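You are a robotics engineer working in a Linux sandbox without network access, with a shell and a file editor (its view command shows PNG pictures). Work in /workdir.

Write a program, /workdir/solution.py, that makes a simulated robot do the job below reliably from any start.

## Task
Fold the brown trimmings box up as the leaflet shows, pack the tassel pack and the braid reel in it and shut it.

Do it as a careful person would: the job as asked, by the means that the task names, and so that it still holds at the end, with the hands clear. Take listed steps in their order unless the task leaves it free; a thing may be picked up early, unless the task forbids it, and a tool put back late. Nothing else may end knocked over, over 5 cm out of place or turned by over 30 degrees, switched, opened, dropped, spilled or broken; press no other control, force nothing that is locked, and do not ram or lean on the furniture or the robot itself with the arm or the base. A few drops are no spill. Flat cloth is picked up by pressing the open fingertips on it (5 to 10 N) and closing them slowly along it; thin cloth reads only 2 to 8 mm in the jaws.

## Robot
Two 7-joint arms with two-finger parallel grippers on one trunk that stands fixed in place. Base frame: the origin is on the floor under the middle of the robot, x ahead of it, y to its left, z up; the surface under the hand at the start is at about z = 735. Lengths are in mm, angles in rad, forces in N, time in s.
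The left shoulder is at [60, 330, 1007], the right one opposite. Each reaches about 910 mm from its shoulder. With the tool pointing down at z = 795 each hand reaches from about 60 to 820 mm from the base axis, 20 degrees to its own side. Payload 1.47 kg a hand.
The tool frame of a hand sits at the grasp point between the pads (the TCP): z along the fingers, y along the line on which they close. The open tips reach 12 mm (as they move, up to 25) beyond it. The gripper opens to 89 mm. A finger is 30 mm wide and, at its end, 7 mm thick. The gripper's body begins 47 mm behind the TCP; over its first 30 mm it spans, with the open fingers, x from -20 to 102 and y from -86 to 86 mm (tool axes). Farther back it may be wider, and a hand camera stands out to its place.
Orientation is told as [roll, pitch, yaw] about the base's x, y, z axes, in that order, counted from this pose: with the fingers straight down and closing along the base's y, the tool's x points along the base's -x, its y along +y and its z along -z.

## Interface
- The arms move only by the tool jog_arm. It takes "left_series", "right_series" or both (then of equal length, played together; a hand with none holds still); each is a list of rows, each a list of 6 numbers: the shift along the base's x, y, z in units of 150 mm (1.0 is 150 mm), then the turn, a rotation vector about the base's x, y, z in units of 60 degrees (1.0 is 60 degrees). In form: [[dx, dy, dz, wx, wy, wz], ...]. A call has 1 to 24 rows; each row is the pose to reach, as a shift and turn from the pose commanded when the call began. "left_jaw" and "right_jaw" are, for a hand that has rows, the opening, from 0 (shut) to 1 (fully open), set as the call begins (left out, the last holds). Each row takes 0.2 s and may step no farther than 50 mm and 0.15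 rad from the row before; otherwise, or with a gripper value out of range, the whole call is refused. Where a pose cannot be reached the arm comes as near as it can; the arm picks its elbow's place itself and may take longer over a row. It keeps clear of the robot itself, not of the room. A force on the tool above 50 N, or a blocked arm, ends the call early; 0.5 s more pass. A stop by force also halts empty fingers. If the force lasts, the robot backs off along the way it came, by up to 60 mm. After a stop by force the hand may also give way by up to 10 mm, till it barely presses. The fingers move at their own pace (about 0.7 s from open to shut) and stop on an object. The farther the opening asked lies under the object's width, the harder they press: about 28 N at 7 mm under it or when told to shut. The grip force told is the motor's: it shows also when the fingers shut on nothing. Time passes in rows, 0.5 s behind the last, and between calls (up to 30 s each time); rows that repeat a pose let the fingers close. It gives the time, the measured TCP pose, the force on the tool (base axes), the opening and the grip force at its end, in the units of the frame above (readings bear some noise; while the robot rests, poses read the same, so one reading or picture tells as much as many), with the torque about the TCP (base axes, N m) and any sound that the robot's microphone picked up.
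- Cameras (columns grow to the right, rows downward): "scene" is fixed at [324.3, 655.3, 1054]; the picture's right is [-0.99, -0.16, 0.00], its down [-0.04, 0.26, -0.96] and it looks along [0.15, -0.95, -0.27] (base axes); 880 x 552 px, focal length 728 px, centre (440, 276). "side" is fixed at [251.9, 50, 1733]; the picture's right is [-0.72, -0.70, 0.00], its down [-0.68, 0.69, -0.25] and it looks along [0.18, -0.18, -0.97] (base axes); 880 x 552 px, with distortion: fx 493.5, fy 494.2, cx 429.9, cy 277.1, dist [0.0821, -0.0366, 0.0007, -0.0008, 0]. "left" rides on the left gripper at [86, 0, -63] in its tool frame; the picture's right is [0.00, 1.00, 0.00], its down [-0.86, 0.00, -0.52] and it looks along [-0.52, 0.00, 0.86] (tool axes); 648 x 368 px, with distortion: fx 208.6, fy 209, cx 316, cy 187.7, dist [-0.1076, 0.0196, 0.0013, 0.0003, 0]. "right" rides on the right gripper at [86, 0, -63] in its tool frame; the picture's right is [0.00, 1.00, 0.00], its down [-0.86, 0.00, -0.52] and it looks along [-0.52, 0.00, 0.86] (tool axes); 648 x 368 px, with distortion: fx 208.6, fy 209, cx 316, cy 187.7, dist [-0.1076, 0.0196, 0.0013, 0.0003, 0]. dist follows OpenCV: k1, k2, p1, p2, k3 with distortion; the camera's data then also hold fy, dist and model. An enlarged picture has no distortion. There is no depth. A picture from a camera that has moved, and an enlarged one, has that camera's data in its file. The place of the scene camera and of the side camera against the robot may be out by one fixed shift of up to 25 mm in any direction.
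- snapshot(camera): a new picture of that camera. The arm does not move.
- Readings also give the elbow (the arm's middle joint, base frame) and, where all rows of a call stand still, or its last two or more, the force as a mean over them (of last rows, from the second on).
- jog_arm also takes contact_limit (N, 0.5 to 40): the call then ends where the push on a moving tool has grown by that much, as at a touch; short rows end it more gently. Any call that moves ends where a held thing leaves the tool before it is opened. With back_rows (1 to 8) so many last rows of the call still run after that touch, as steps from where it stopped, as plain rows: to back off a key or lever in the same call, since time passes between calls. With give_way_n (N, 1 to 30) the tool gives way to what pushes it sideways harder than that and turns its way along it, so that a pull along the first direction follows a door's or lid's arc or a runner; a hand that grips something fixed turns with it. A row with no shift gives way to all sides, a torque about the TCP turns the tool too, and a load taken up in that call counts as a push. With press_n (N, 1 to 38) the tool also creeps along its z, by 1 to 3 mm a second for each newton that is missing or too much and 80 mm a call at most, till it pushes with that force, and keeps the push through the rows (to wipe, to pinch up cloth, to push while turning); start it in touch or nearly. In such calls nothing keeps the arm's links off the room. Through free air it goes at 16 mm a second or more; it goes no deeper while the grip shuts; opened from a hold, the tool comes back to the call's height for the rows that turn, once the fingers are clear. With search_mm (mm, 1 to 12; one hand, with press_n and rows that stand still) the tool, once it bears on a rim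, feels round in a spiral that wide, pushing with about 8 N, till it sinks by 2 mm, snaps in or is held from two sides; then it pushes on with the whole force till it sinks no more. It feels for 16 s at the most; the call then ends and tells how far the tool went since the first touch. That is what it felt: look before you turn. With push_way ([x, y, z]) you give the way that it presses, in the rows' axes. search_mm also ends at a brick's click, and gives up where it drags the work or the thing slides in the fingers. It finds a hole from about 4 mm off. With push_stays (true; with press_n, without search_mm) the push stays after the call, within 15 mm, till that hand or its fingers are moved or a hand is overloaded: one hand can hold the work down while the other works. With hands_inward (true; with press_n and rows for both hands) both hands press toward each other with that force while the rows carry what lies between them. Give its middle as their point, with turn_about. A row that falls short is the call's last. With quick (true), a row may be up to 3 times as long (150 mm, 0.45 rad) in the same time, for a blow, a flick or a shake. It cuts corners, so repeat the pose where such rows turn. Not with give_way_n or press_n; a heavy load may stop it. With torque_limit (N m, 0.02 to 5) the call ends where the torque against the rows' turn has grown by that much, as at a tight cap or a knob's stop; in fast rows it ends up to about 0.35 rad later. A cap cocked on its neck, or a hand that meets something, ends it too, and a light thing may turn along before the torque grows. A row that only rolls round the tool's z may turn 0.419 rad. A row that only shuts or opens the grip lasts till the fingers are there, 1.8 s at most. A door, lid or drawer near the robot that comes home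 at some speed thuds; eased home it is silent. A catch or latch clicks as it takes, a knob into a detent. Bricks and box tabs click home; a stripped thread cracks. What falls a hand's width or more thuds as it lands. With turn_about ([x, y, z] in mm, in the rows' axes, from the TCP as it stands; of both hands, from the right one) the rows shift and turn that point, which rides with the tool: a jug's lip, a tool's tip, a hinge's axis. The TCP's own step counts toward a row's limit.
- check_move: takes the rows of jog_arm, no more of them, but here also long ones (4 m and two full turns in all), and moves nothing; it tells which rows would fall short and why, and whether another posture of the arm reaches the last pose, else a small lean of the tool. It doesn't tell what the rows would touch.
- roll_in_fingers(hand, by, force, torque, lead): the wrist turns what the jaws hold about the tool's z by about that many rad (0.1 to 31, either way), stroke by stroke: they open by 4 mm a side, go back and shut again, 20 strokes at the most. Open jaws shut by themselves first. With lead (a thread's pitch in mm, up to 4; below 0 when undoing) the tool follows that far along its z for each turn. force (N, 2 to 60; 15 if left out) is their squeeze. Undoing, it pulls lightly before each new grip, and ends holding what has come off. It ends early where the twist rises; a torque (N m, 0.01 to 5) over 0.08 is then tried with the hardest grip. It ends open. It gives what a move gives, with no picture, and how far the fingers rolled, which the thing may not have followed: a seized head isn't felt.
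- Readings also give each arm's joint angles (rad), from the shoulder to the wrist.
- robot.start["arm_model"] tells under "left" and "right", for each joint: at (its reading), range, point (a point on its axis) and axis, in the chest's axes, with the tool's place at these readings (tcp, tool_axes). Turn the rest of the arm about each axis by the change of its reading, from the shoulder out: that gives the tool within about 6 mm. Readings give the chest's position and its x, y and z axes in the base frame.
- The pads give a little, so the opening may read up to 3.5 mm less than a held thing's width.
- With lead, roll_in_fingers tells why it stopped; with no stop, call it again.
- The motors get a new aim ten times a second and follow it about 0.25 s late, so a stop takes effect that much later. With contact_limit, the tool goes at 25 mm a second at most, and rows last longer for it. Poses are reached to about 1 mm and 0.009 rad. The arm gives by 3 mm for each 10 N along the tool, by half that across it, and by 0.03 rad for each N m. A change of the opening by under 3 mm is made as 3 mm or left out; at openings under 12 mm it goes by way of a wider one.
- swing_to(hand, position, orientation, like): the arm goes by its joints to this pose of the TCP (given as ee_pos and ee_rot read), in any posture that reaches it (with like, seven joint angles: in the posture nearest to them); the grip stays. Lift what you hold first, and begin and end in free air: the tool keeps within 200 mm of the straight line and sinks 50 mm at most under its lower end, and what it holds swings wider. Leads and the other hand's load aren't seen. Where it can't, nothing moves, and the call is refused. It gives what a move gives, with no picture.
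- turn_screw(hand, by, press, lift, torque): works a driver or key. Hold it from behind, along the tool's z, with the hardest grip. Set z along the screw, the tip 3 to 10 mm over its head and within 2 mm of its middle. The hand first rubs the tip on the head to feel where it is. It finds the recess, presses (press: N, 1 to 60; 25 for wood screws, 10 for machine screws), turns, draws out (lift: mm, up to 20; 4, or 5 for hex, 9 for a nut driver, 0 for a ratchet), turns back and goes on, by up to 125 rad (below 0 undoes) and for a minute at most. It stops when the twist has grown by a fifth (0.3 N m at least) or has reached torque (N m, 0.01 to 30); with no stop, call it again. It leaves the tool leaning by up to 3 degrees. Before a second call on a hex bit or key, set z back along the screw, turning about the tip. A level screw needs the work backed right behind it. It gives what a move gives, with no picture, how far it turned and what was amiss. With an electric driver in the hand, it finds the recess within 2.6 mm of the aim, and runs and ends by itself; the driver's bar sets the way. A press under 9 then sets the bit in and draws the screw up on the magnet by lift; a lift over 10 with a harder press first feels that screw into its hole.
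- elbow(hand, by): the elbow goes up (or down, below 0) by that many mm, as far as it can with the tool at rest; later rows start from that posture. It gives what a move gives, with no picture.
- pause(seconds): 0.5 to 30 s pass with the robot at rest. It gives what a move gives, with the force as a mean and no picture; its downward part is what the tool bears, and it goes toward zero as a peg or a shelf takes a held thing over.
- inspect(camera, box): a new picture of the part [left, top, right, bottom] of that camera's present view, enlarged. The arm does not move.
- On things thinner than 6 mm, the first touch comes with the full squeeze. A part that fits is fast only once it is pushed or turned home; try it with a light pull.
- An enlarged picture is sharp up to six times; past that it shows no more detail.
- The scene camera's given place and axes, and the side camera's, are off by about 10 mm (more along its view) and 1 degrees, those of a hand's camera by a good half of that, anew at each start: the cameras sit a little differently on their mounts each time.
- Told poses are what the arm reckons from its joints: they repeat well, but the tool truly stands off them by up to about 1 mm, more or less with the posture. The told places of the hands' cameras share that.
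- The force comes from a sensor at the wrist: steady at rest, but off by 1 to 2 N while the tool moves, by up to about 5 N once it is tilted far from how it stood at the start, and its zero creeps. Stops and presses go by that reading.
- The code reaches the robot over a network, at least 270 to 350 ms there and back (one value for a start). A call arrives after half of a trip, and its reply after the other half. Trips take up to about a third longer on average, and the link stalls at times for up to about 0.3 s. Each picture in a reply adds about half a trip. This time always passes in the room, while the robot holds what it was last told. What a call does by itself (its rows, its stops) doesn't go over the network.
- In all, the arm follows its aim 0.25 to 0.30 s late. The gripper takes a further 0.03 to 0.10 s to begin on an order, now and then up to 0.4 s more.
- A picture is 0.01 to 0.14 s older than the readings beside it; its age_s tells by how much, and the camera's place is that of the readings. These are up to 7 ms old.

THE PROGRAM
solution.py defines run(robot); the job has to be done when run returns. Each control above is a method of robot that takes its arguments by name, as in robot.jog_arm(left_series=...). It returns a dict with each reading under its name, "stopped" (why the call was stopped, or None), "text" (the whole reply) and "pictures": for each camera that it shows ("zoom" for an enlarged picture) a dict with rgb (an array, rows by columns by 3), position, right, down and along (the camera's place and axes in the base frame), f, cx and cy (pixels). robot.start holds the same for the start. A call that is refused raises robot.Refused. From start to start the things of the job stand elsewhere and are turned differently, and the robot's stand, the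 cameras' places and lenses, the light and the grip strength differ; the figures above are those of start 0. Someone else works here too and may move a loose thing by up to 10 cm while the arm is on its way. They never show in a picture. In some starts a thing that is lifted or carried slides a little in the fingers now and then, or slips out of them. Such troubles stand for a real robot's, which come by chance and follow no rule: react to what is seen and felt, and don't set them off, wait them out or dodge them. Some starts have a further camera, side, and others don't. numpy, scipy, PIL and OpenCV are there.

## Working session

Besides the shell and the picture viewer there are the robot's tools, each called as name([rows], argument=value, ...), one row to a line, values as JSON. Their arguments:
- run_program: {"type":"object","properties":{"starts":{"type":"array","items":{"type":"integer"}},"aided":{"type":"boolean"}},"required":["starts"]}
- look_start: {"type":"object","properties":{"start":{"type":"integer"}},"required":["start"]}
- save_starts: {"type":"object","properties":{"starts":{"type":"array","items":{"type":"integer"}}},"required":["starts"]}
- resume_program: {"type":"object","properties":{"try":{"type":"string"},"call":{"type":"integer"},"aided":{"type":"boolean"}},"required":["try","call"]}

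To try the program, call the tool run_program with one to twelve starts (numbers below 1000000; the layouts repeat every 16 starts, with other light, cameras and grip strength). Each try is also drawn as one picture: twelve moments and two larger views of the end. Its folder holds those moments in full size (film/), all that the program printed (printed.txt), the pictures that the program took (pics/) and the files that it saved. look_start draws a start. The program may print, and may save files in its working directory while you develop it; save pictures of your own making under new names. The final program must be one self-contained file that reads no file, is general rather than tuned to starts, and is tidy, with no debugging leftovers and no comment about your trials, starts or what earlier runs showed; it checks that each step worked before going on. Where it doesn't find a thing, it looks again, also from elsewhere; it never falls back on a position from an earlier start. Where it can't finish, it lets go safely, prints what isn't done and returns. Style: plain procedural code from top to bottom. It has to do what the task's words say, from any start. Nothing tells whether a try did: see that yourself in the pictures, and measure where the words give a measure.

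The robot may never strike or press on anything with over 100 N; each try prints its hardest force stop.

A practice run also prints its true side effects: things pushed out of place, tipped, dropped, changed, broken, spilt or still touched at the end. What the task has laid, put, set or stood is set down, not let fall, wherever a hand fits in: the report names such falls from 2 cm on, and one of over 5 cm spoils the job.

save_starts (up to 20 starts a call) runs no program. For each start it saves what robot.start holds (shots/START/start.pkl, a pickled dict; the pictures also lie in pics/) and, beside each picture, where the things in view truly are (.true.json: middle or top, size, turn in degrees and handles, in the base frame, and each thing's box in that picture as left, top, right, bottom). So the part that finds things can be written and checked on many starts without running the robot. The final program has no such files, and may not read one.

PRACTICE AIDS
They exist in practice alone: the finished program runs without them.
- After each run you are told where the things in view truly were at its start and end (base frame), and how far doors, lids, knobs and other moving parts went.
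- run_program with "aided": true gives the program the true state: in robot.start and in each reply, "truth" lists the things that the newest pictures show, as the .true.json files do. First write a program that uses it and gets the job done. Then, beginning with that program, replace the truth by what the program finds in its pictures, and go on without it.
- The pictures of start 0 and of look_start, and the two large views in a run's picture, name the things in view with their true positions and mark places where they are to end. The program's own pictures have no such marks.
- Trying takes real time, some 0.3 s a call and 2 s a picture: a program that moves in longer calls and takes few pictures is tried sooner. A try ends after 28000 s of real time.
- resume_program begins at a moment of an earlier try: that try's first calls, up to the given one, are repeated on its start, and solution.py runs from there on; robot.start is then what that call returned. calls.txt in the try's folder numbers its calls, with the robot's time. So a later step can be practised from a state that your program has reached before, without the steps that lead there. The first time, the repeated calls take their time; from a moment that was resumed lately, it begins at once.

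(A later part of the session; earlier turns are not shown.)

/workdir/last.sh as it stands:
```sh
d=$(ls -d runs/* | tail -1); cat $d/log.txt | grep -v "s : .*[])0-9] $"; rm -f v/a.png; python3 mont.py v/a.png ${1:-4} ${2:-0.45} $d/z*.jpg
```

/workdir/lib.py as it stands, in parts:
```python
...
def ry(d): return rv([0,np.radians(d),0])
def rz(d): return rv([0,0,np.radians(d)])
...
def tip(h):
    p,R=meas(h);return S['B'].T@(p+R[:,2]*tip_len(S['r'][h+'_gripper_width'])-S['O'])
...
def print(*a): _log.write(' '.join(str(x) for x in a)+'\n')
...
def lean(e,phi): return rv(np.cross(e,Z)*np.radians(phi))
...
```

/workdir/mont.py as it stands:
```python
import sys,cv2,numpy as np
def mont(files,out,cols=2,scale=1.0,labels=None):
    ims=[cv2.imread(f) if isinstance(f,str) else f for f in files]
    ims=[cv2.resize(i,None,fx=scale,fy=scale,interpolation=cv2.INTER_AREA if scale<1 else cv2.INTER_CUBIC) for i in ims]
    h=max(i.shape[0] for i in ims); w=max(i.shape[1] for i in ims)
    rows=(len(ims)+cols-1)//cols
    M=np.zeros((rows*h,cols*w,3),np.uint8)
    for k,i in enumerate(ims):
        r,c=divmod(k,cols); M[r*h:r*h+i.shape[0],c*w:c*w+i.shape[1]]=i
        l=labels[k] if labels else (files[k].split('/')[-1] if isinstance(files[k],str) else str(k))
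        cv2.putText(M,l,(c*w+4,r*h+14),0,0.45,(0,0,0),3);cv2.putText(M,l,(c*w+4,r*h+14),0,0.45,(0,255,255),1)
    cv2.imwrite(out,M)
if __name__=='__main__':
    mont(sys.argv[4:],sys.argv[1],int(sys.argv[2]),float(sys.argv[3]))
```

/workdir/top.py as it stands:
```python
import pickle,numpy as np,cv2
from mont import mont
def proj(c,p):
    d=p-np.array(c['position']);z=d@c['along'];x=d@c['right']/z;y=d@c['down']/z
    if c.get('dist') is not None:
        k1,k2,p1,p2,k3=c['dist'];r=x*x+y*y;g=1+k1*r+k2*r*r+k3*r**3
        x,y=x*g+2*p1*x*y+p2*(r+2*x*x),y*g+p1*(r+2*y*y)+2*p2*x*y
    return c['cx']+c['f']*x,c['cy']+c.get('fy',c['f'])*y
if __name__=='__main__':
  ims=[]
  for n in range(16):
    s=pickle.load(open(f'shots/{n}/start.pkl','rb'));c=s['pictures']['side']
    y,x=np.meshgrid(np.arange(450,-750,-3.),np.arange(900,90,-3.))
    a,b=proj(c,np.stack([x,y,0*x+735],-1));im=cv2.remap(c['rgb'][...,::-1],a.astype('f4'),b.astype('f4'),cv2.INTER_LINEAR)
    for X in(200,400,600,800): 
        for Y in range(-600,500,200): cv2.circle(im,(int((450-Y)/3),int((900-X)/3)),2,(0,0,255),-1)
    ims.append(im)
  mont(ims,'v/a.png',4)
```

resume_program(try="runs/024_start4", call=219, aided=true)

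```text
start 4: the program ran to its end; ended at 511 s after 40 calls; force stops 0; side effects: none; picture: runs/025_start4/film.png
truly, at the start (base frame, mm): brown trimmings box middle [386.0, -117.0, 736.0], turned -167.0 degrees; tassel pack middle [429.0, 203.0, 752.0], turned -153.0 degrees; brown trimmings box inside top [386.0, -119.0, 738.0], turned -167.0 degrees; braid reel middle [394.0, 291.0, 752.0], turned -169.0 degrees; brown trimmings box back wall middle [410.0, -218.0, 736.0], turned to -0.0 degrees (shut 90.0, open 0.0); brown trimmings box left back ear middle [525.0, -190.0, 736.0], turned to 0.0 degrees (shut 90.0, open 0.0); trimmings board middle [412.0, 245.0, 739.0], turned -159.0 degrees; brown trimmings box left side middle [502.0, -90.0, 736.0], turned to -0.0 degrees (shut 90.0, open 0.0); brown trimmings box lid middle [432.0, -315.0, 736.0], turned to 0.0 degrees (shut 90.0, open 0.0); brown trimmings box right back ear middle [294.0, -244.0, 736.0], turned to 0.0 degrees (shut 90.0, open 0.0); brown trimmings box left lid wing middle [538.0, -293.0, 736.0], turned to 0.0 degrees (shut 90.0, open 0.0); brown trimmings box right side middle [270.0, -144.0, 736.0], turned to -0.0 degrees (shut 90.0, open 0.0); brown trimmings box right lid wing middle [328.0, -343.0, 736.0], turned to 0.0 degrees (shut 90.0, open 0.0); brown trimmings box front wall middle [362.0, -15.0, 736.0], turned to -0.0 degrees (shut 90.0, open 0.0); brown trimmings box left front ear middle [478.0, 10.0, 736.0], turned to -0.0 degrees (shut 90.0, open 0.0); brown trimmings box wall top middle [355.0, 15.0, 736.0], turned to -0.0 degrees (shut 90.0, open 0.0)
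truly, at the end (base frame, mm): brown trimmings box middle [416.0, -99.0, 736.0], turned -175.0 degrees; tassel pack middle [429.0, 203.0, 752.0], turned -153.0 degrees; braid reel middle [394.0, 291.0, 752.0], turned -169.0 degrees; brown trimmings box back wall middle [422.0, -177.0, 764.0], turned to 87.8 degrees (shut 90.0, open 0.0); brown trimmings box lid middle [416.0, -106.0, 790.0], turned to 93.6 degrees (shut 90.0, open 0.0); brown trimmings box left back ear middle [484.0, -167.0, 764.0], turned to 89.7 degrees (shut 90.0, open 0.0); brown trimmings box right back ear middle [360.0, -178.0, 764.0], turned to 89.7 degrees (shut 90.0, open 0.0); trimmings board middle [412.0, 245.0, 739.0], turned -159.0 degrees; brown trimmings box left lid wing middle [502.0, -96.0, 769.0], turned to 91.2 degrees (shut 90.0, open 0.0); brown trimmings box right lid wing middle [330.0, -111.0, 769.0], turned to 92.8 degrees (shut 90.0, open 0.0); brown trimmings box left side middle [507.0, -91.0, 764.0], turned to 89.5 degrees (shut 90.0, open 0.0); brown trimmings box right side middle [324.0, -107.0, 764.0], turned to 89.5 degrees (shut 90.0, open 0.0); brown trimmings box wall top middle [409.0, -26.0, 792.0], turned to 82.7 degrees (shut 90.0, open 0.0); brown trimmings box lid flap middle [410.0, -34.0, 765.0], turned to 86.2 degrees (shut 90.0, open 0.0); brown trimmings box inner wall middle [409.0, -30.0, 765.0], turned to 96.5 degrees (shut 90.0, open 0.0); brown trimmings box front wall middle [409.0, -23.0, 764.0], turned to 89.5 degrees (shut 90.0, open 0.0)
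truly, parts that move: brown trimmings box back wall turns from 90 (shut) to 0 (open) degrees: -0 at the start, -0.1 to 90.5 on the way, 87.8 at the end; brown trimmings box left back ear turns from 90 (shut) to 0 (open) degrees: 0 at the start, 0 to 90.1 on the way, 89.7 at the end; brown trimmings box left side turns from 90 (shut) to 0 (open) degrees: -0 at the start, -0 to 89.5 on the way, 89.5 at the end; brown trimmings box lid turns from 90 (shut) to 0 (open) degrees: 0 at the start, 0 to 93.6 on the way, 93.6 at the end; brown trimmings box right back ear turns from 90 (shut) to 0 (open) degrees: 0 at the start, 0 to 90.1 on the way, 89.7 at the end; brown trimmings box left lid wing turns from 90 (shut) to 0 (open) degrees: 0 at the start, 0 to 91.8 on the way, 91.2 at the end; brown trimmings box right side turns from 90 (shut) to 0 (open) degrees: -0 at the start, -0 to 89.5 on the way, 89.5 at the end; brown trimmings box right lid wing turns from 90 (shut) to 0 (open) degrees: 0 at the start, 0 to 93.6 on the way, 92.8 at the end
```

```bash
cd /workdir; sh last.sh 5 0.36 | grep -v sync
```

```text
[2] 427s hold: L [-80.4,80.7,59.4] F[-1.7,0.2,20.1] 
      back wall=36.5 front wall=90.5 inner wall=96.8 left back ear=88.0 left lid wing=91.7 left side=88.9 lid=5.2 lid flap=49.6 right back ear=87.2 right front ear=90.8 right lid wing=93.6 right side=88.9 wall top=82.4 base=[417.0, -102.0, 737.0] -174.0 tilt 0
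[5] 432s up: R [-20.4,-5.1,109.8] F[-0.3,-1.8,1.9]  (L [-80,81,59] F[-1,0,20]) 
      back wall=90.4 left back ear=90.0 lid=56.0 right back ear=90.0 base=[417.0, -102.0, 737.0] -174.0 tilt 0
      front wall=89.5 lid=54.3 right front ear=89.6 base=[417.0, -96.0, 736.0] -175.0 tilt 0
[10] 440s take: L [0.5,84.5,112.7] F[-0.4,0.7,0.5] 
      lid=61.1 lid flap=55.3 base=[417.0, -104.0, 736.0] -175.0 tilt 0
[12] 444s stop: R [-1,-94.6,10.5] F[-0.3,-2.2,0.3] 
      lid=60.2 lid flap=58.0 base=[417.0, -103.0, 736.0] -175.0 tilt 0
mark 13
[14] 446s (25,92,28,6): L [0.8,75.6,89.1] F[-0,3.8,1]  (R [-1,-96,10] F[-1,-4,0]) 
      back wall=89.6 lid=65.9 lid flap=96.9 base=[417.0, -104.0, 736.0] -176.0 tilt 0
[16] 448s (22,98,28,5): L [0.8,75.8,80.9] F[0.4,4,1]  (R [-1,-96,10] F[-1,-4,1]) 
      lid=69.1 lid flap=100.7 base=[417.0, -104.0, 736.0] -176.0 tilt 0
[18] 450s (17,98,28,4): L [0.8,78.1,68.1] F[0.6,3.2,0.5]  (R [-1,-95,10] F[-1,-4,1]) 
      lid=73.9 base=[417.0, -103.0, 736.0] -176.0 tilt 0
[20] 452s (13.5,97,28,3): L [0.5,79.8,59.6] F[0.4,2.9,0.2]  (R [-1,-95,10] F[-1,-3,0]) 
      lid=77.4 lid flap=98.3 base=[417.0, -103.0, 736.0] -175.0 tilt 0
      back wall=86.3 left back ear=89.3 lid flap=93.8 right back ear=89.3 base=[416.0, -99.0, 736.0] -175.0 tilt 0
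       base=[416.0, -99.0, 736.0] -175.0 tilt 0
[26] 465s press: L [-0,40.1,57.5] F[0.6,-0.1,0.4] 
      back wall=87.8 lid=93.5 lid flap=86.3 right lid wing=92.8 base=[416.0, -99.0, 736.0] -175.0 tilt 0
       base=[416.0, -99.0, 736.0] -175.0 tilt 0
       base=[416.0, -99.0, 736.0] -175.0 tilt 0
       base=[416.0, -99.0, 736.0] -175.0 tilt 0
       base=[416.0, -99.0, 736.0] -175.0 tilt 0
       base=[416.0, -99.0, 736.0] -175.0 tilt 0
```

View /workdir/v/a.png

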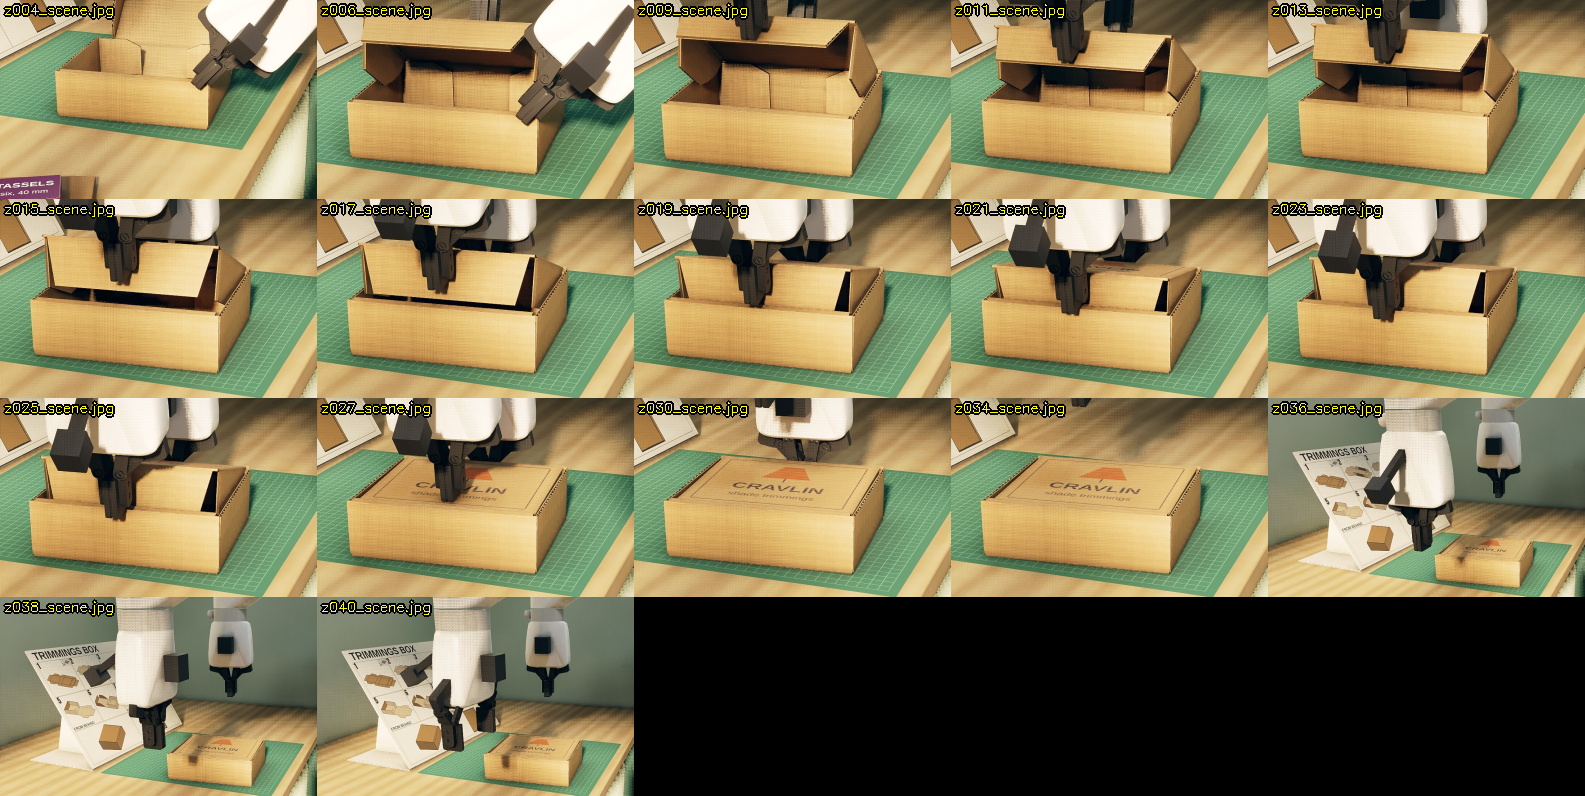

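```bash
cd /workdir
cat > h1.py <<'E'
import pickle,numpy as np,cv2
from top import proj
from mont import mont
o=pickle.load(open('runs/025_start4/hand.pkl','rb'));ims=[]
for i,((p,R),c) in enumerate(o[:2]):
    a,z=np.meshgrid(np.arange(-140,140,.5),np.arange(-230,40,.5));ax=R[:,1] if i==0 else R[:,0]
    x,y=proj(c,p+a[...,None]*ax+z[...,None]*R[:,2]);im=cv2.remap(c['rgb'][...,::-1],x.astype('f4'),y.astype('f4'),cv2.INTER_LINEAR)
    im=(255*(im/255.)**.7).astype('u1')
    for A in range(-120,121,20):
        for Z in range(0,241,20): cv2.circle(im,((A+140)*2,(25-Z+230)*2),2 if A%100 or Z%100 else 4,(0,0,255),-1)
    ims.append(im)
mont(ims,'v/b.png',2)
E
python3 h1.py
```

```text
(no output)
```

View /workdir/v/b.png

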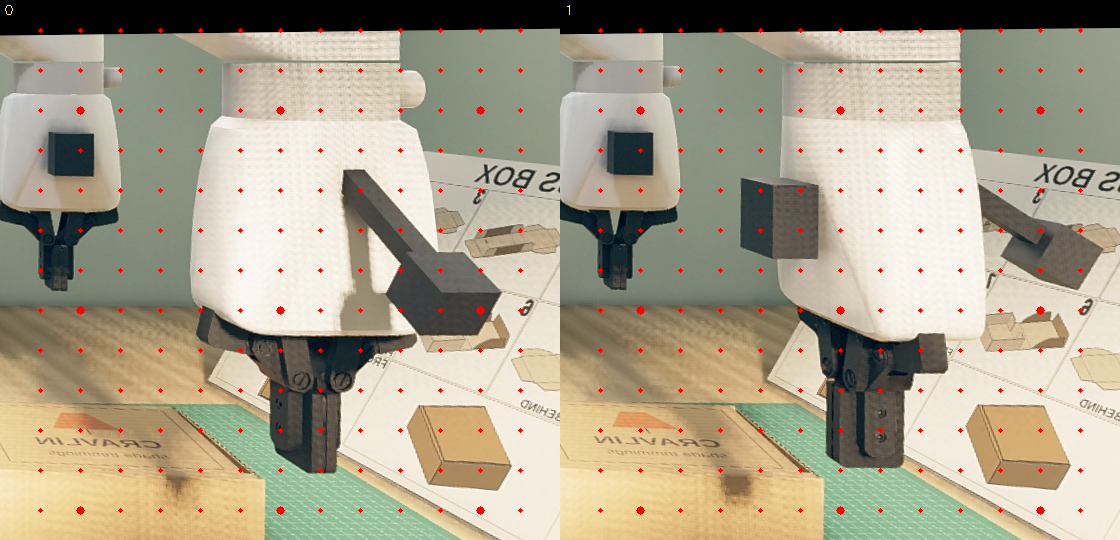

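```bash
cd /workdir
python3 -c "
import pickle,numpy as np
for n in range(16):
    s=pickle.load(open(f'shots/{n}/start.pkl','rb'));print(n,*[np.round(s[k]).astype(int) for k in('left_ee_pos','right_ee_pos')],np.round(s['left_ee_rot'],1),np.round(s['right_ee_rot'],1),np.round(s['pictures']['scene']['position']),round(s['pictures']['left']['f']),s['pictures']['left']['rgb'].shape)
print({k:(v if k!='rgb' else 0) for k,v in s['pictures']['left'].items()}); print(list(s))
"; ls runs/025_start4/pics | head; cat runs/023_start4/pics/*zoom.json | head -c 600
```

```text
0 [512  82 976] [ 403 -336 1063] [0. 0. 0.] [-0. -0.  0.] [ 324.  655. 1054.] 209 (368, 648, 3)
1 [ 443  133 1031] [ 403 -228 1045] [0. 0. 0.] [-0. -0.  0.] [ 203.  674. 1069.] 209 (368, 648, 3)
2 [ 419  197 1063] [ 425 -184 1068] [0. 0. 0.] [0. 0. 0.] [ 153.  642. 1120.] 209 (368, 648, 3)
3 [ 385   71 1069] [ 396 -355 1078] [0. 0. 0.] [ 0. -0.  0.] [  56.  540. 1187.] 209 (368, 648, 3)
4 [ 394  243 1054] [ 423 -188 1032] [0. 0. 0.] [0. 0. 0.] [  90.  726. 1099.] 209 (368, 648, 3)
5 [515 252 979] [ 550 -330  979] [ 0.  0. -0.] [0. 0. 0.] [ 512.  716. 1127.] 209 (368, 648, 3)
6 [ 448  119 1035] [ 421 -193 1069] [-0.  0.  0.] [ 0. -0.  0.] [ 588.  735. 1149.] 209 (368, 648, 3)
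7 [ 425  183 1039] [ 456 -190  971] [0. 0. 0.] [0. 0. 0.] [ 360. 1112. 1117.] 209 (368, 648, 3)
8 [ 440  143 1047] [ 440 -142  996] [0. 0. 0.] [0. 0. 0.] [  33.  624. 1211.] 209 (368, 648, 3)
9 [ 413  209 1044] [ 443 -133 1010] [0. 0. 0.] [0. 0. 0.] [ 540.  736. 1208.] 209 (368, 648, 3)
10 [ 471  311 1044] [ 618 -245  993] [0. 0. 0.] [ 0. -0. -0.] [ 572.  776. 1106.] 209 (368, 648, 3)
11 [630 209 981] [ 414 -207 1053] [ 0. -0.  0.] [ 0.  0. -0.] [ 258.  648. 1109.] 209 (368, 648, 3)
12 [ 453  220 1001] [ 436 -155 1050] [0. 0. 0.] [ 0. -0.  0.] [  67.  660. 1127.] 209 (368, 648, 3)
13 [ 389   43 1049] [ 447 -326 1024] [ 0. -0.  0.] [0. 0. 0.] [  86.  579. 1226.] 209 (368, 648, 3)
14 [ 445  126 1006] [ 466 -295  992] [0. 0. 0.] [-0.  0.  0.] [ 202.  504. 1165.] 209 (368, 648, 3)
15 [ 411  212 1077] [ 447 -118 1024] [0. 0. 0.] [0. 0. 0.] [ 164. 1104. 1079.] 209 (368, 648, 3)
{'position': array([ 324.3,  211.7, 1139.8]), 'right': array([-2.e-04,  1.e+00, -7.e-04]), 'down': array([8.561e-01, 6.000e-04, 5.168e-01]), 'along': array([ 5.168e-01, -5.000e-04, -8.561e-01]), 'f': 208.6, 'cx': 316.0, 'cy': 187.7, 'fy': 209.0, 'dist': array([-0.1076,  0.0196,  0.0013,  0.0003,  0.    ]), 'model': 'radial', 'age_s': 0.086, 'rgb': 0}
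['stopped', 'text', 'time', 'left_ee_pos', 'left_ee_rot', 'left_wrist_force', 'left_wrist_torque', 'left_gripper_width', 'left_grip_force', 'left_joint angles', 'left_elbow', 'right_ee_pos', 'right_ee_rot', 'right_wrist_force', 'right_wrist_torque', 'right_gripper_width', 'right_grip_force', 'right_joint angles', 'right_elbow', 'chest position', 'chest axes', 'pictures', 'arm_model']
264_zoom.json
264_zoom.png
268_scene.json
268_scene.png
269_zoom.json
269_zoom.png
271_zoom.json
271_zoom.png
274_zoom.json
274_zoom.png
{"position": [161.2, -61.5, 1746.3], "right": [0.2619, -0.9651, 0.0], "down": [-0.9321, -0.2529, -0.2594], "along": [0.2504, 0.0679, -0.9658], "f": 2189.0, "cx": -208.0, "cy": 145.4, "age_s": 0.03}{"position": [476.7, -73.3, 824.6], "right": [0.1035, -0.9944, 0.0212], "down": [-0.8577, -0.0784, 0.5082], "along": [-0.5037, -0.0708, -0.861], "f": 179.0, "cx": 317.6, "cy": 190.7, "age_s": 0.046}{"position": [90.5, 726.0, 1099.0], "right": [-0.9405, -0.3399, 0.0], "down": [-0.1052, 0.2911, -0.9509], "along": [0.3232, -0.8943, -0.3095], "f": 2207.1, "cx": 451.9, "cy": 339.9, "age_s": 0.045}{"positi
```

```bash
cd /workdir && ls && cat lib.py
```

```text
e1.py
geo.pkl
geo.py
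h1.py
k1.py
last.sh
lib.py
log.txt
mk.sh
mont.py
pics
prim.py
rect.py
runs
shots
solution.py
start0
tail.py
top.py
tr.py
v
import numpy as np, json, time, cv2, pickle
from scipy.spatial.transform import Rotation as Rot
R0=np.diag([-1.,1,-1])
S={}
def rv(v): return Rot.from_rotvec(v).as_matrix()
def rx(d): return rv([np.radians(d),0,0])
def ry(d): return rv([0,np.radians(d),0])
def rz(d): return rv([0,0,np.radians(d)])
def A(*x): return np.array(x,float)
def meas(h,r=None):
    r=r or S['r']
    return np.array(r[h+'_ee_pos'],float),Rot.from_euler('xyz',r[h+'_ee_rot']).as_matrix()@R0
def tip_len(w): return -29.9+np.sqrt(55**2-(w/2-9)**2)
def init(robot):
    S['robot']=robot;S['r']=robot.start;S['cmd']={h:meas(h) for h in('left','right')}
    S['w']={h:robot.start[h+'_gripper_width'] for h in('left','right')}
    S['truth']={};S['t0']=time.time();note(robot.start)
def note(r):
    for t in r.get('truth') or []: S['truth'][t['name'].replace('brown trimmings box','').strip() or 'base']=t
LOC={'back wall':(0,-76.64),'front wall':(0,76.7),'left side':(91.5,0),'right side':(-91.5,0)}
FLAT={'inner wall':(0,138.4),'wall top':(0,131.7),'lid':(0,-131.6),'lid flap':(0,-274.8),'left lid wing':(87,-203.2),'right lid wing':(-87,-203.2),'left back ear':(119.8,-73.2),'left front ear':(119.8,73.2),'right back ear':(-119.8,-73.2),'right front ear':(-119.8,73.2)}
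def true_frame(flat=False):
    T=S['truth'];L=dict(LOC);
    if flat: L.update(FLAT)
    a=[(0,0)]+[L[k] for k in L if k in T];b=[T['base']['centre'][:2]]+[T[k]['pivot'][:2] for k in L if k in T]
    a=np.array(a);b=np.array(b);a0=a-a.mean(0);b0=b-b.mean(0)
    th=np.arctan2((a0[:,0]*b0[:,1]-a0[:,1]*b0[:,0]).sum(),(a0*b0).sum());R=rz(np.degrees(th))
    o=b.mean(0)-R[:2,:2]@a.mean(0)
    return o[0],o[1],np.degrees(th)
def set_frame(x,y,yaw,z=735.): S['O']=A(x,y,z);S['B']=rz(yaw)
def P(p,R=np.eye(3),at=None,w=0):
    """pose with tool point `at` (x,y, z beyond the tip) at box point p; R = turn from the straight-down pose, box axes"""
    Rw=S['B']@R@R0; a=A(0,0,tip_len(w))+(0 if at is None else np.array(at,float))
    return S['O']+S['B']@np.array(p,float)-Rw@a,Rw
def tip(h):
    p,R=meas(h);return S['B'].T@(p+R[:,2]*tip_len(S['r'][h+'_gripper_width'])-S['O'])
def F(h): return S['B'].T@np.array(S['r'][h+'_wrist_force'])
KNOWN=('time','left_','right_','chest','left joints allow','right joints allow','stops so far')
def show(tag,hs=('left','right')):
    r=S['r'];s=f"[{S.get('n',0)}] {r['time']:.0f}s {tag}:"
    for h in hs: s+=f" {h[0].upper()} {tip(h).round(1).tolist()} F{F(h).round(1).tolist()} w{r[h+'_gripper_width']}"
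    for h in('left','right'):
        if h not in hs and np.linalg.norm(F(h))>3: s+=f"  ({h[0].upper()} {tip(h).round(0).tolist()} F{F(h).round(0).tolist()})"
    s=s.replace(', ',',').replace('.0,',',').replace('.0]',']').replace(' w0.0','')
    ex=[l[:90] for l in r['text'].split('\n') if not l.startswith(KNOWN)]
    print(s,' | '.join(ex))
def call(name,**k):
    r=getattr(S['robot'],name)(**k);S['n']=S.get('n',0)+1;note(r)
    if 'left_ee_pos' in r:
        S['r']=r
        if name in('jog_arm','swing_to'): _q.write(f"{S['n']} {np.degrees(r['left_joint angles']).round().astype(int)} {np.degrees(r['right_joint angles']).round().astype(int)}\n")
    return r
def move(left=None,right=None,step=40,turn=0.14,lw=None,rw=None,hold=0,tag='',**opt):
    W={h:(w if isinstance(w,list) else [w]) for h,w in(('left',left),('right',right)) if w is not None}
    for h,w in(('left',lw),('right',rw)):
        if w is not None:
            S['w'][h]=w
            if h not in W: W[h]=[S['cmd'][h]]
    n=max(len(w) for w in W.values());rows={h:[] for h in W}
    for h in W: W[h]=[S['cmd'][h]]+W[h]+[W[h][-1]]*(n-len(W[h]))
    for i in range(n):
        d={h:(W[h][i+1][0]-W[h][i][0],Rot.from_matrix(W[h][i+1][1]@W[h][i][1].T).as_rotvec()) for h in W}
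        m=int(np.ceil(max(max(np.linalg.norm(a)/step,np.linalg.norm(b)/turn,1e-6) for a,b in d.values())))
        for h in W: rows[h]+=[(W[h][i][0]+d[h][0]*j/m,rv(d[h][1]*j/m)@W[h][i][1]) for j in range(1,m+1)]
    for h in W: rows[h]+=[rows[h][-1]]*hold
    N=len(rows[h])
    for a in range(0,N,24):
        k=dict(opt)
        for h in W:
            p,R=S['cmd'][h]
            k[h+'_series']=[list((q-p)/150)+list(Rot.from_matrix(Q@R.T).as_rotvec()/np.radians(60)) for q,Q in rows[h][a:a+24]]
            if a==0 and {'left':lw,'right':rw}[h] is not None: k[h+'_jaw']=float(np.clip(S['w'][h]/89,0,1))
        r=call('jog_arm',**k)
        for h in W: S['cmd'][h]=meas(h) if r['stopped'] or h+' hand out of reach' in r['text'] or 'press_n' in opt else rows[h][a:a+24][-1]
        show(tag,list(W))
        if 'out of reach' in r['text']: print([l for l in r['text'].split('\n') if 'out of reach' in l]);raise SystemError('reach')
        if r['stopped']:
            if 'passed its limit' in r['text'] or 'blocked' in r['text']: raise SystemError('stop')
            break
    return r
def swing(h,pose,like=None):
    e=Rot.from_matrix(pose[1]@R0.T).as_euler('xyz');k={'like':list(map(float,like))} if like is not None else {}
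    r=call('swing_to',hand=h,position=list(map(float,pose[0])),orientation=list(map(float,e)),**k)
    S['cmd'][h]=meas(h) if r['stopped'] else pose;show('swing',[h]);return r
def angles(r=None):
    T={t['name'].replace('brown trimmings box','').strip() or 'base':t for t in (r.get('truth') or [])}
    s=' '.join(f"{k}={t['now']}" for k,t in sorted(T.items()) if 'now' in t and abs(t['now']-S.setdefault('ang',{}).get(k,0))>0.7)
    for k,t in T.items():
        if 'now' in t and abs(t['now']-S['ang'].get(k,0))>0.7: S['ang'][k]=t['now']
    if 'base' in T: s+=f" base={T['base']['centre']} {T['base']['yaw']} tilt {T['base']['tilt']}"
    print('     ',s)
def zoom(p=(0,0,30),cam='scene',half=200,name=None):
    c=S.setdefault('cams',{}).get(cam)
    if c is None or cam in('left','right'):
        c=S['robot'].start['pictures'].get(cam) if cam not in('left','right') else None
        if c is None: c=call('snapshot',camera=cam)['pictures'][cam]
        S['cams'][cam]=c
    d=S['O']+S['B']@np.array(p,float)-c['position'];z=d@c['along'];H,Wd=c['rgb'].shape[:2]
    x=c['cx']+c['f']*(d@c['right'])/z;y=c['cy']+c['f']*(d@c['down'])/z;a=min(half*c['f']/z,Wd/2);b=a*H/Wd
    x=np.clip(x,a,Wd-a);y=np.clip(y,b,H-b)
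    r=call('inspect',camera=cam,box=[int(x-a),int(y-b),int(x+a),int(y+b)])
    cv2.imwrite(f"z{S['n']:03d}_{name or cam}.jpg",r['pictures']['zoom']['rgb'][...,::-1]);angles(r);return r
_q=open('q.txt','w',buffering=1);_log=open('log.txt','w',buffering=1)
def print(*a): _log.write(' '.join(str(x) for x in a)+'\n')
Z=A(0,0,1)
def lean(e,phi): return rv(np.cross(e,Z)*np.radians(phi))
def T(h): return (S['B'].T@np.array(S['r'][h+'_wrist_torque'])).round(2).tolist()
def mv(h,pose=None,w=None,**k): return move(**{h:pose,h[0]+'w':w},**k)
def sync(h):
    p,R=meas(h);q,Q=S['cmd'][h]
    if np.linalg.norm(p-q)>1.2: print('   sync',h,(S['B'].T@(p-q)).round(1));q=p
    if Rot.from_matrix(R@Q.T).magnitude()>0.008: Q=R
    S['cmd'][h]=(q,Q)
def rel(h,d,**k):
    p,R=S['cmd'][h];return mv(h,(p+S['B']@np.array(d,float),R),**k)
def press(h,f,d=(0,0,-1),hold=4,**k):
    d=np.array(d,float);return mv(h,S['cmd'][h],hold=hold,press_n=f,push_way=list(S['B']@d/np.linalg.norm(d)),**k)
def fk(h,q):
    m=S['model'][h];R=np.eye(3);t=np.zeros(3);pts=[];axs=[]
    for a,p,d in zip(np.array(m['axis']),np.array(m['point']),np.array(q)-m['at']):
        pts.append(R@p+t);axs.append(R@a);Q=rv(a/np.linalg.norm(a)*d);t=t+R@(p-Q@p);R=R@Q
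    c=A(0,0,1007)
    return R@np.array(m['tcp'])+t+c,R@np.array(m['tool_axes']).T,np.array(pts)+c,np.array(axs)
KJ=A(1500,1500,1000,1000,1000,800,800)*1e3
def give(h,f=None):
    p,R,pts,axs=fk(h,S['r'][h+'_joint angles']);J=np.cross(axs,p+20*R[:,2]-pts).T
    f=np.array(S['r'][h+'_wrist_force']) if f is None else f
    return (J/KJ)@J.T@f+0.15*(f+R[:,2]*(f@R[:,2]))
_press=press
def press(h,*a,**k):
    Q=S['cmd'][h][1];r=_press(h,*a,**k);p,R=meas(h);S['cmd'][h]=(p-give(h),Q);return r
_init=init
def init(robot):
    _init(robot);S['model']=robot.start.get('arm_model') or {'left': {'at': [0.07069, 0.16581, 0.46321, 1.8319, -0.08029, 1.16256, -2.58082], 'range': [[-3.05433, 3.05433], [-2.02458, 2.05949], [-3.05433, 3.05433], [-0.05236, 3.15905], [-3.05433, 3.05433], [-1.65806, 3.10669], [-3.05433, 3.05433]], 'point': [[60.0, 330.0, 0.0], [60.0, 330.0, 0.0], [108.2, 326.6, 289.0], [152.8, 299.9, 281.2], [448.3, 121.8, 216.1], [448.3, 121.8, 216.1], [512.7, 81.4, 119.1]], 'axis': [[0.0, 0.0, -1.0], [0.0707, 0.9975, 0.0], [-0.1646, 0.0117, -0.9863], [0.5028, 0.8612, -0.0737], [-0.7773, 0.4879, 0.3972], [0.5316, 0.847, -0.0001], [0.0003, -0.0001, 1.0]], 'slides': [False, False, False, False, False, False, False], 'tcp': [512.6, 81.4, -30.7], 'tool_axes': [[-1.0, -0.0003, 0.0003], [-0.0003, 1.0, 0.0001], [-0.0003, 0.0001, -1.0]]}, 'right': {'at': [-0.97791, -0.66113, 0.69516, 2.1869, 0.40177, 1.49557, 2.71503], 'range': [[-3.05433, 3.05433], [-2.02458, 2.05949], [-3.05433, 3.05433], [-0.05236, 3.15905], [-3.05433, 3.05433], [-1.65806, 3.10669], [-3.05433, 3.05433]], 'point': [[60.0, -330.0, 0.0], [60.0, -330.0, 0.0], [-40.5, -180.8, 231.3], [5.2, -188.4, 256.0], [333.5, -304.0, 302.6], [333.5, -304.0, 302.6], [402.9, -335.8, 205.9]], 'axis': [[0.0, 0.0, 1.0], [0.8294, 0.5587,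 0.0], [-0.343, 0.5092, 0.7893], [0.3545, 0.8484, -0.3932], [0.9082, -0.4125, -0.0713], [0.4133, 0.9106, -0.0034], [0.0021, -0.0047, -1.0]], 'slides': [False, False, False, False, False, False, False], 'tcp': [403.2, -336.5, 56.1], 'tool_axes': [[-1.0, -0.0004, -0.0021], [-0.0004, 1.0, -0.0047], [0.0021, -0.0047, -1.0]]}}

def ik(h,pose,q3=0.,q=None):
    m=S['model'][h];s=1 if h=='left' else -1
    az=np.arctan2(pose[0][1]-330*s,pose[0][0]-60)
    if q is None:
        x=-pose[1][:,0];yaw=np.arctan2(x[1],x[0])-az
        q=A(-s*az,0,q3,1.6,0,1.2,yaw%(2*np.pi)-np.pi)
    q=np.array(q,float);q[2]=q3;free=[0,1,3,4,5,6]
    for i in range(60):
        p,R,pts,ax=fk(h,q);e=np.r_[(pose[0]-p)/300,Rot.from_matrix(pose[1]@R.T).as_rotvec()]
        if np.linalg.norm(e)<1e-3: return q
        J=np.r_[np.cross(ax,p-pts).T/300,ax.T][:,free]
        d=np.linalg.solve(J.T@J+1e-3*np.eye(6),J.T@e);q[free]+=d*min(1,0.4/abs(d).max())
```

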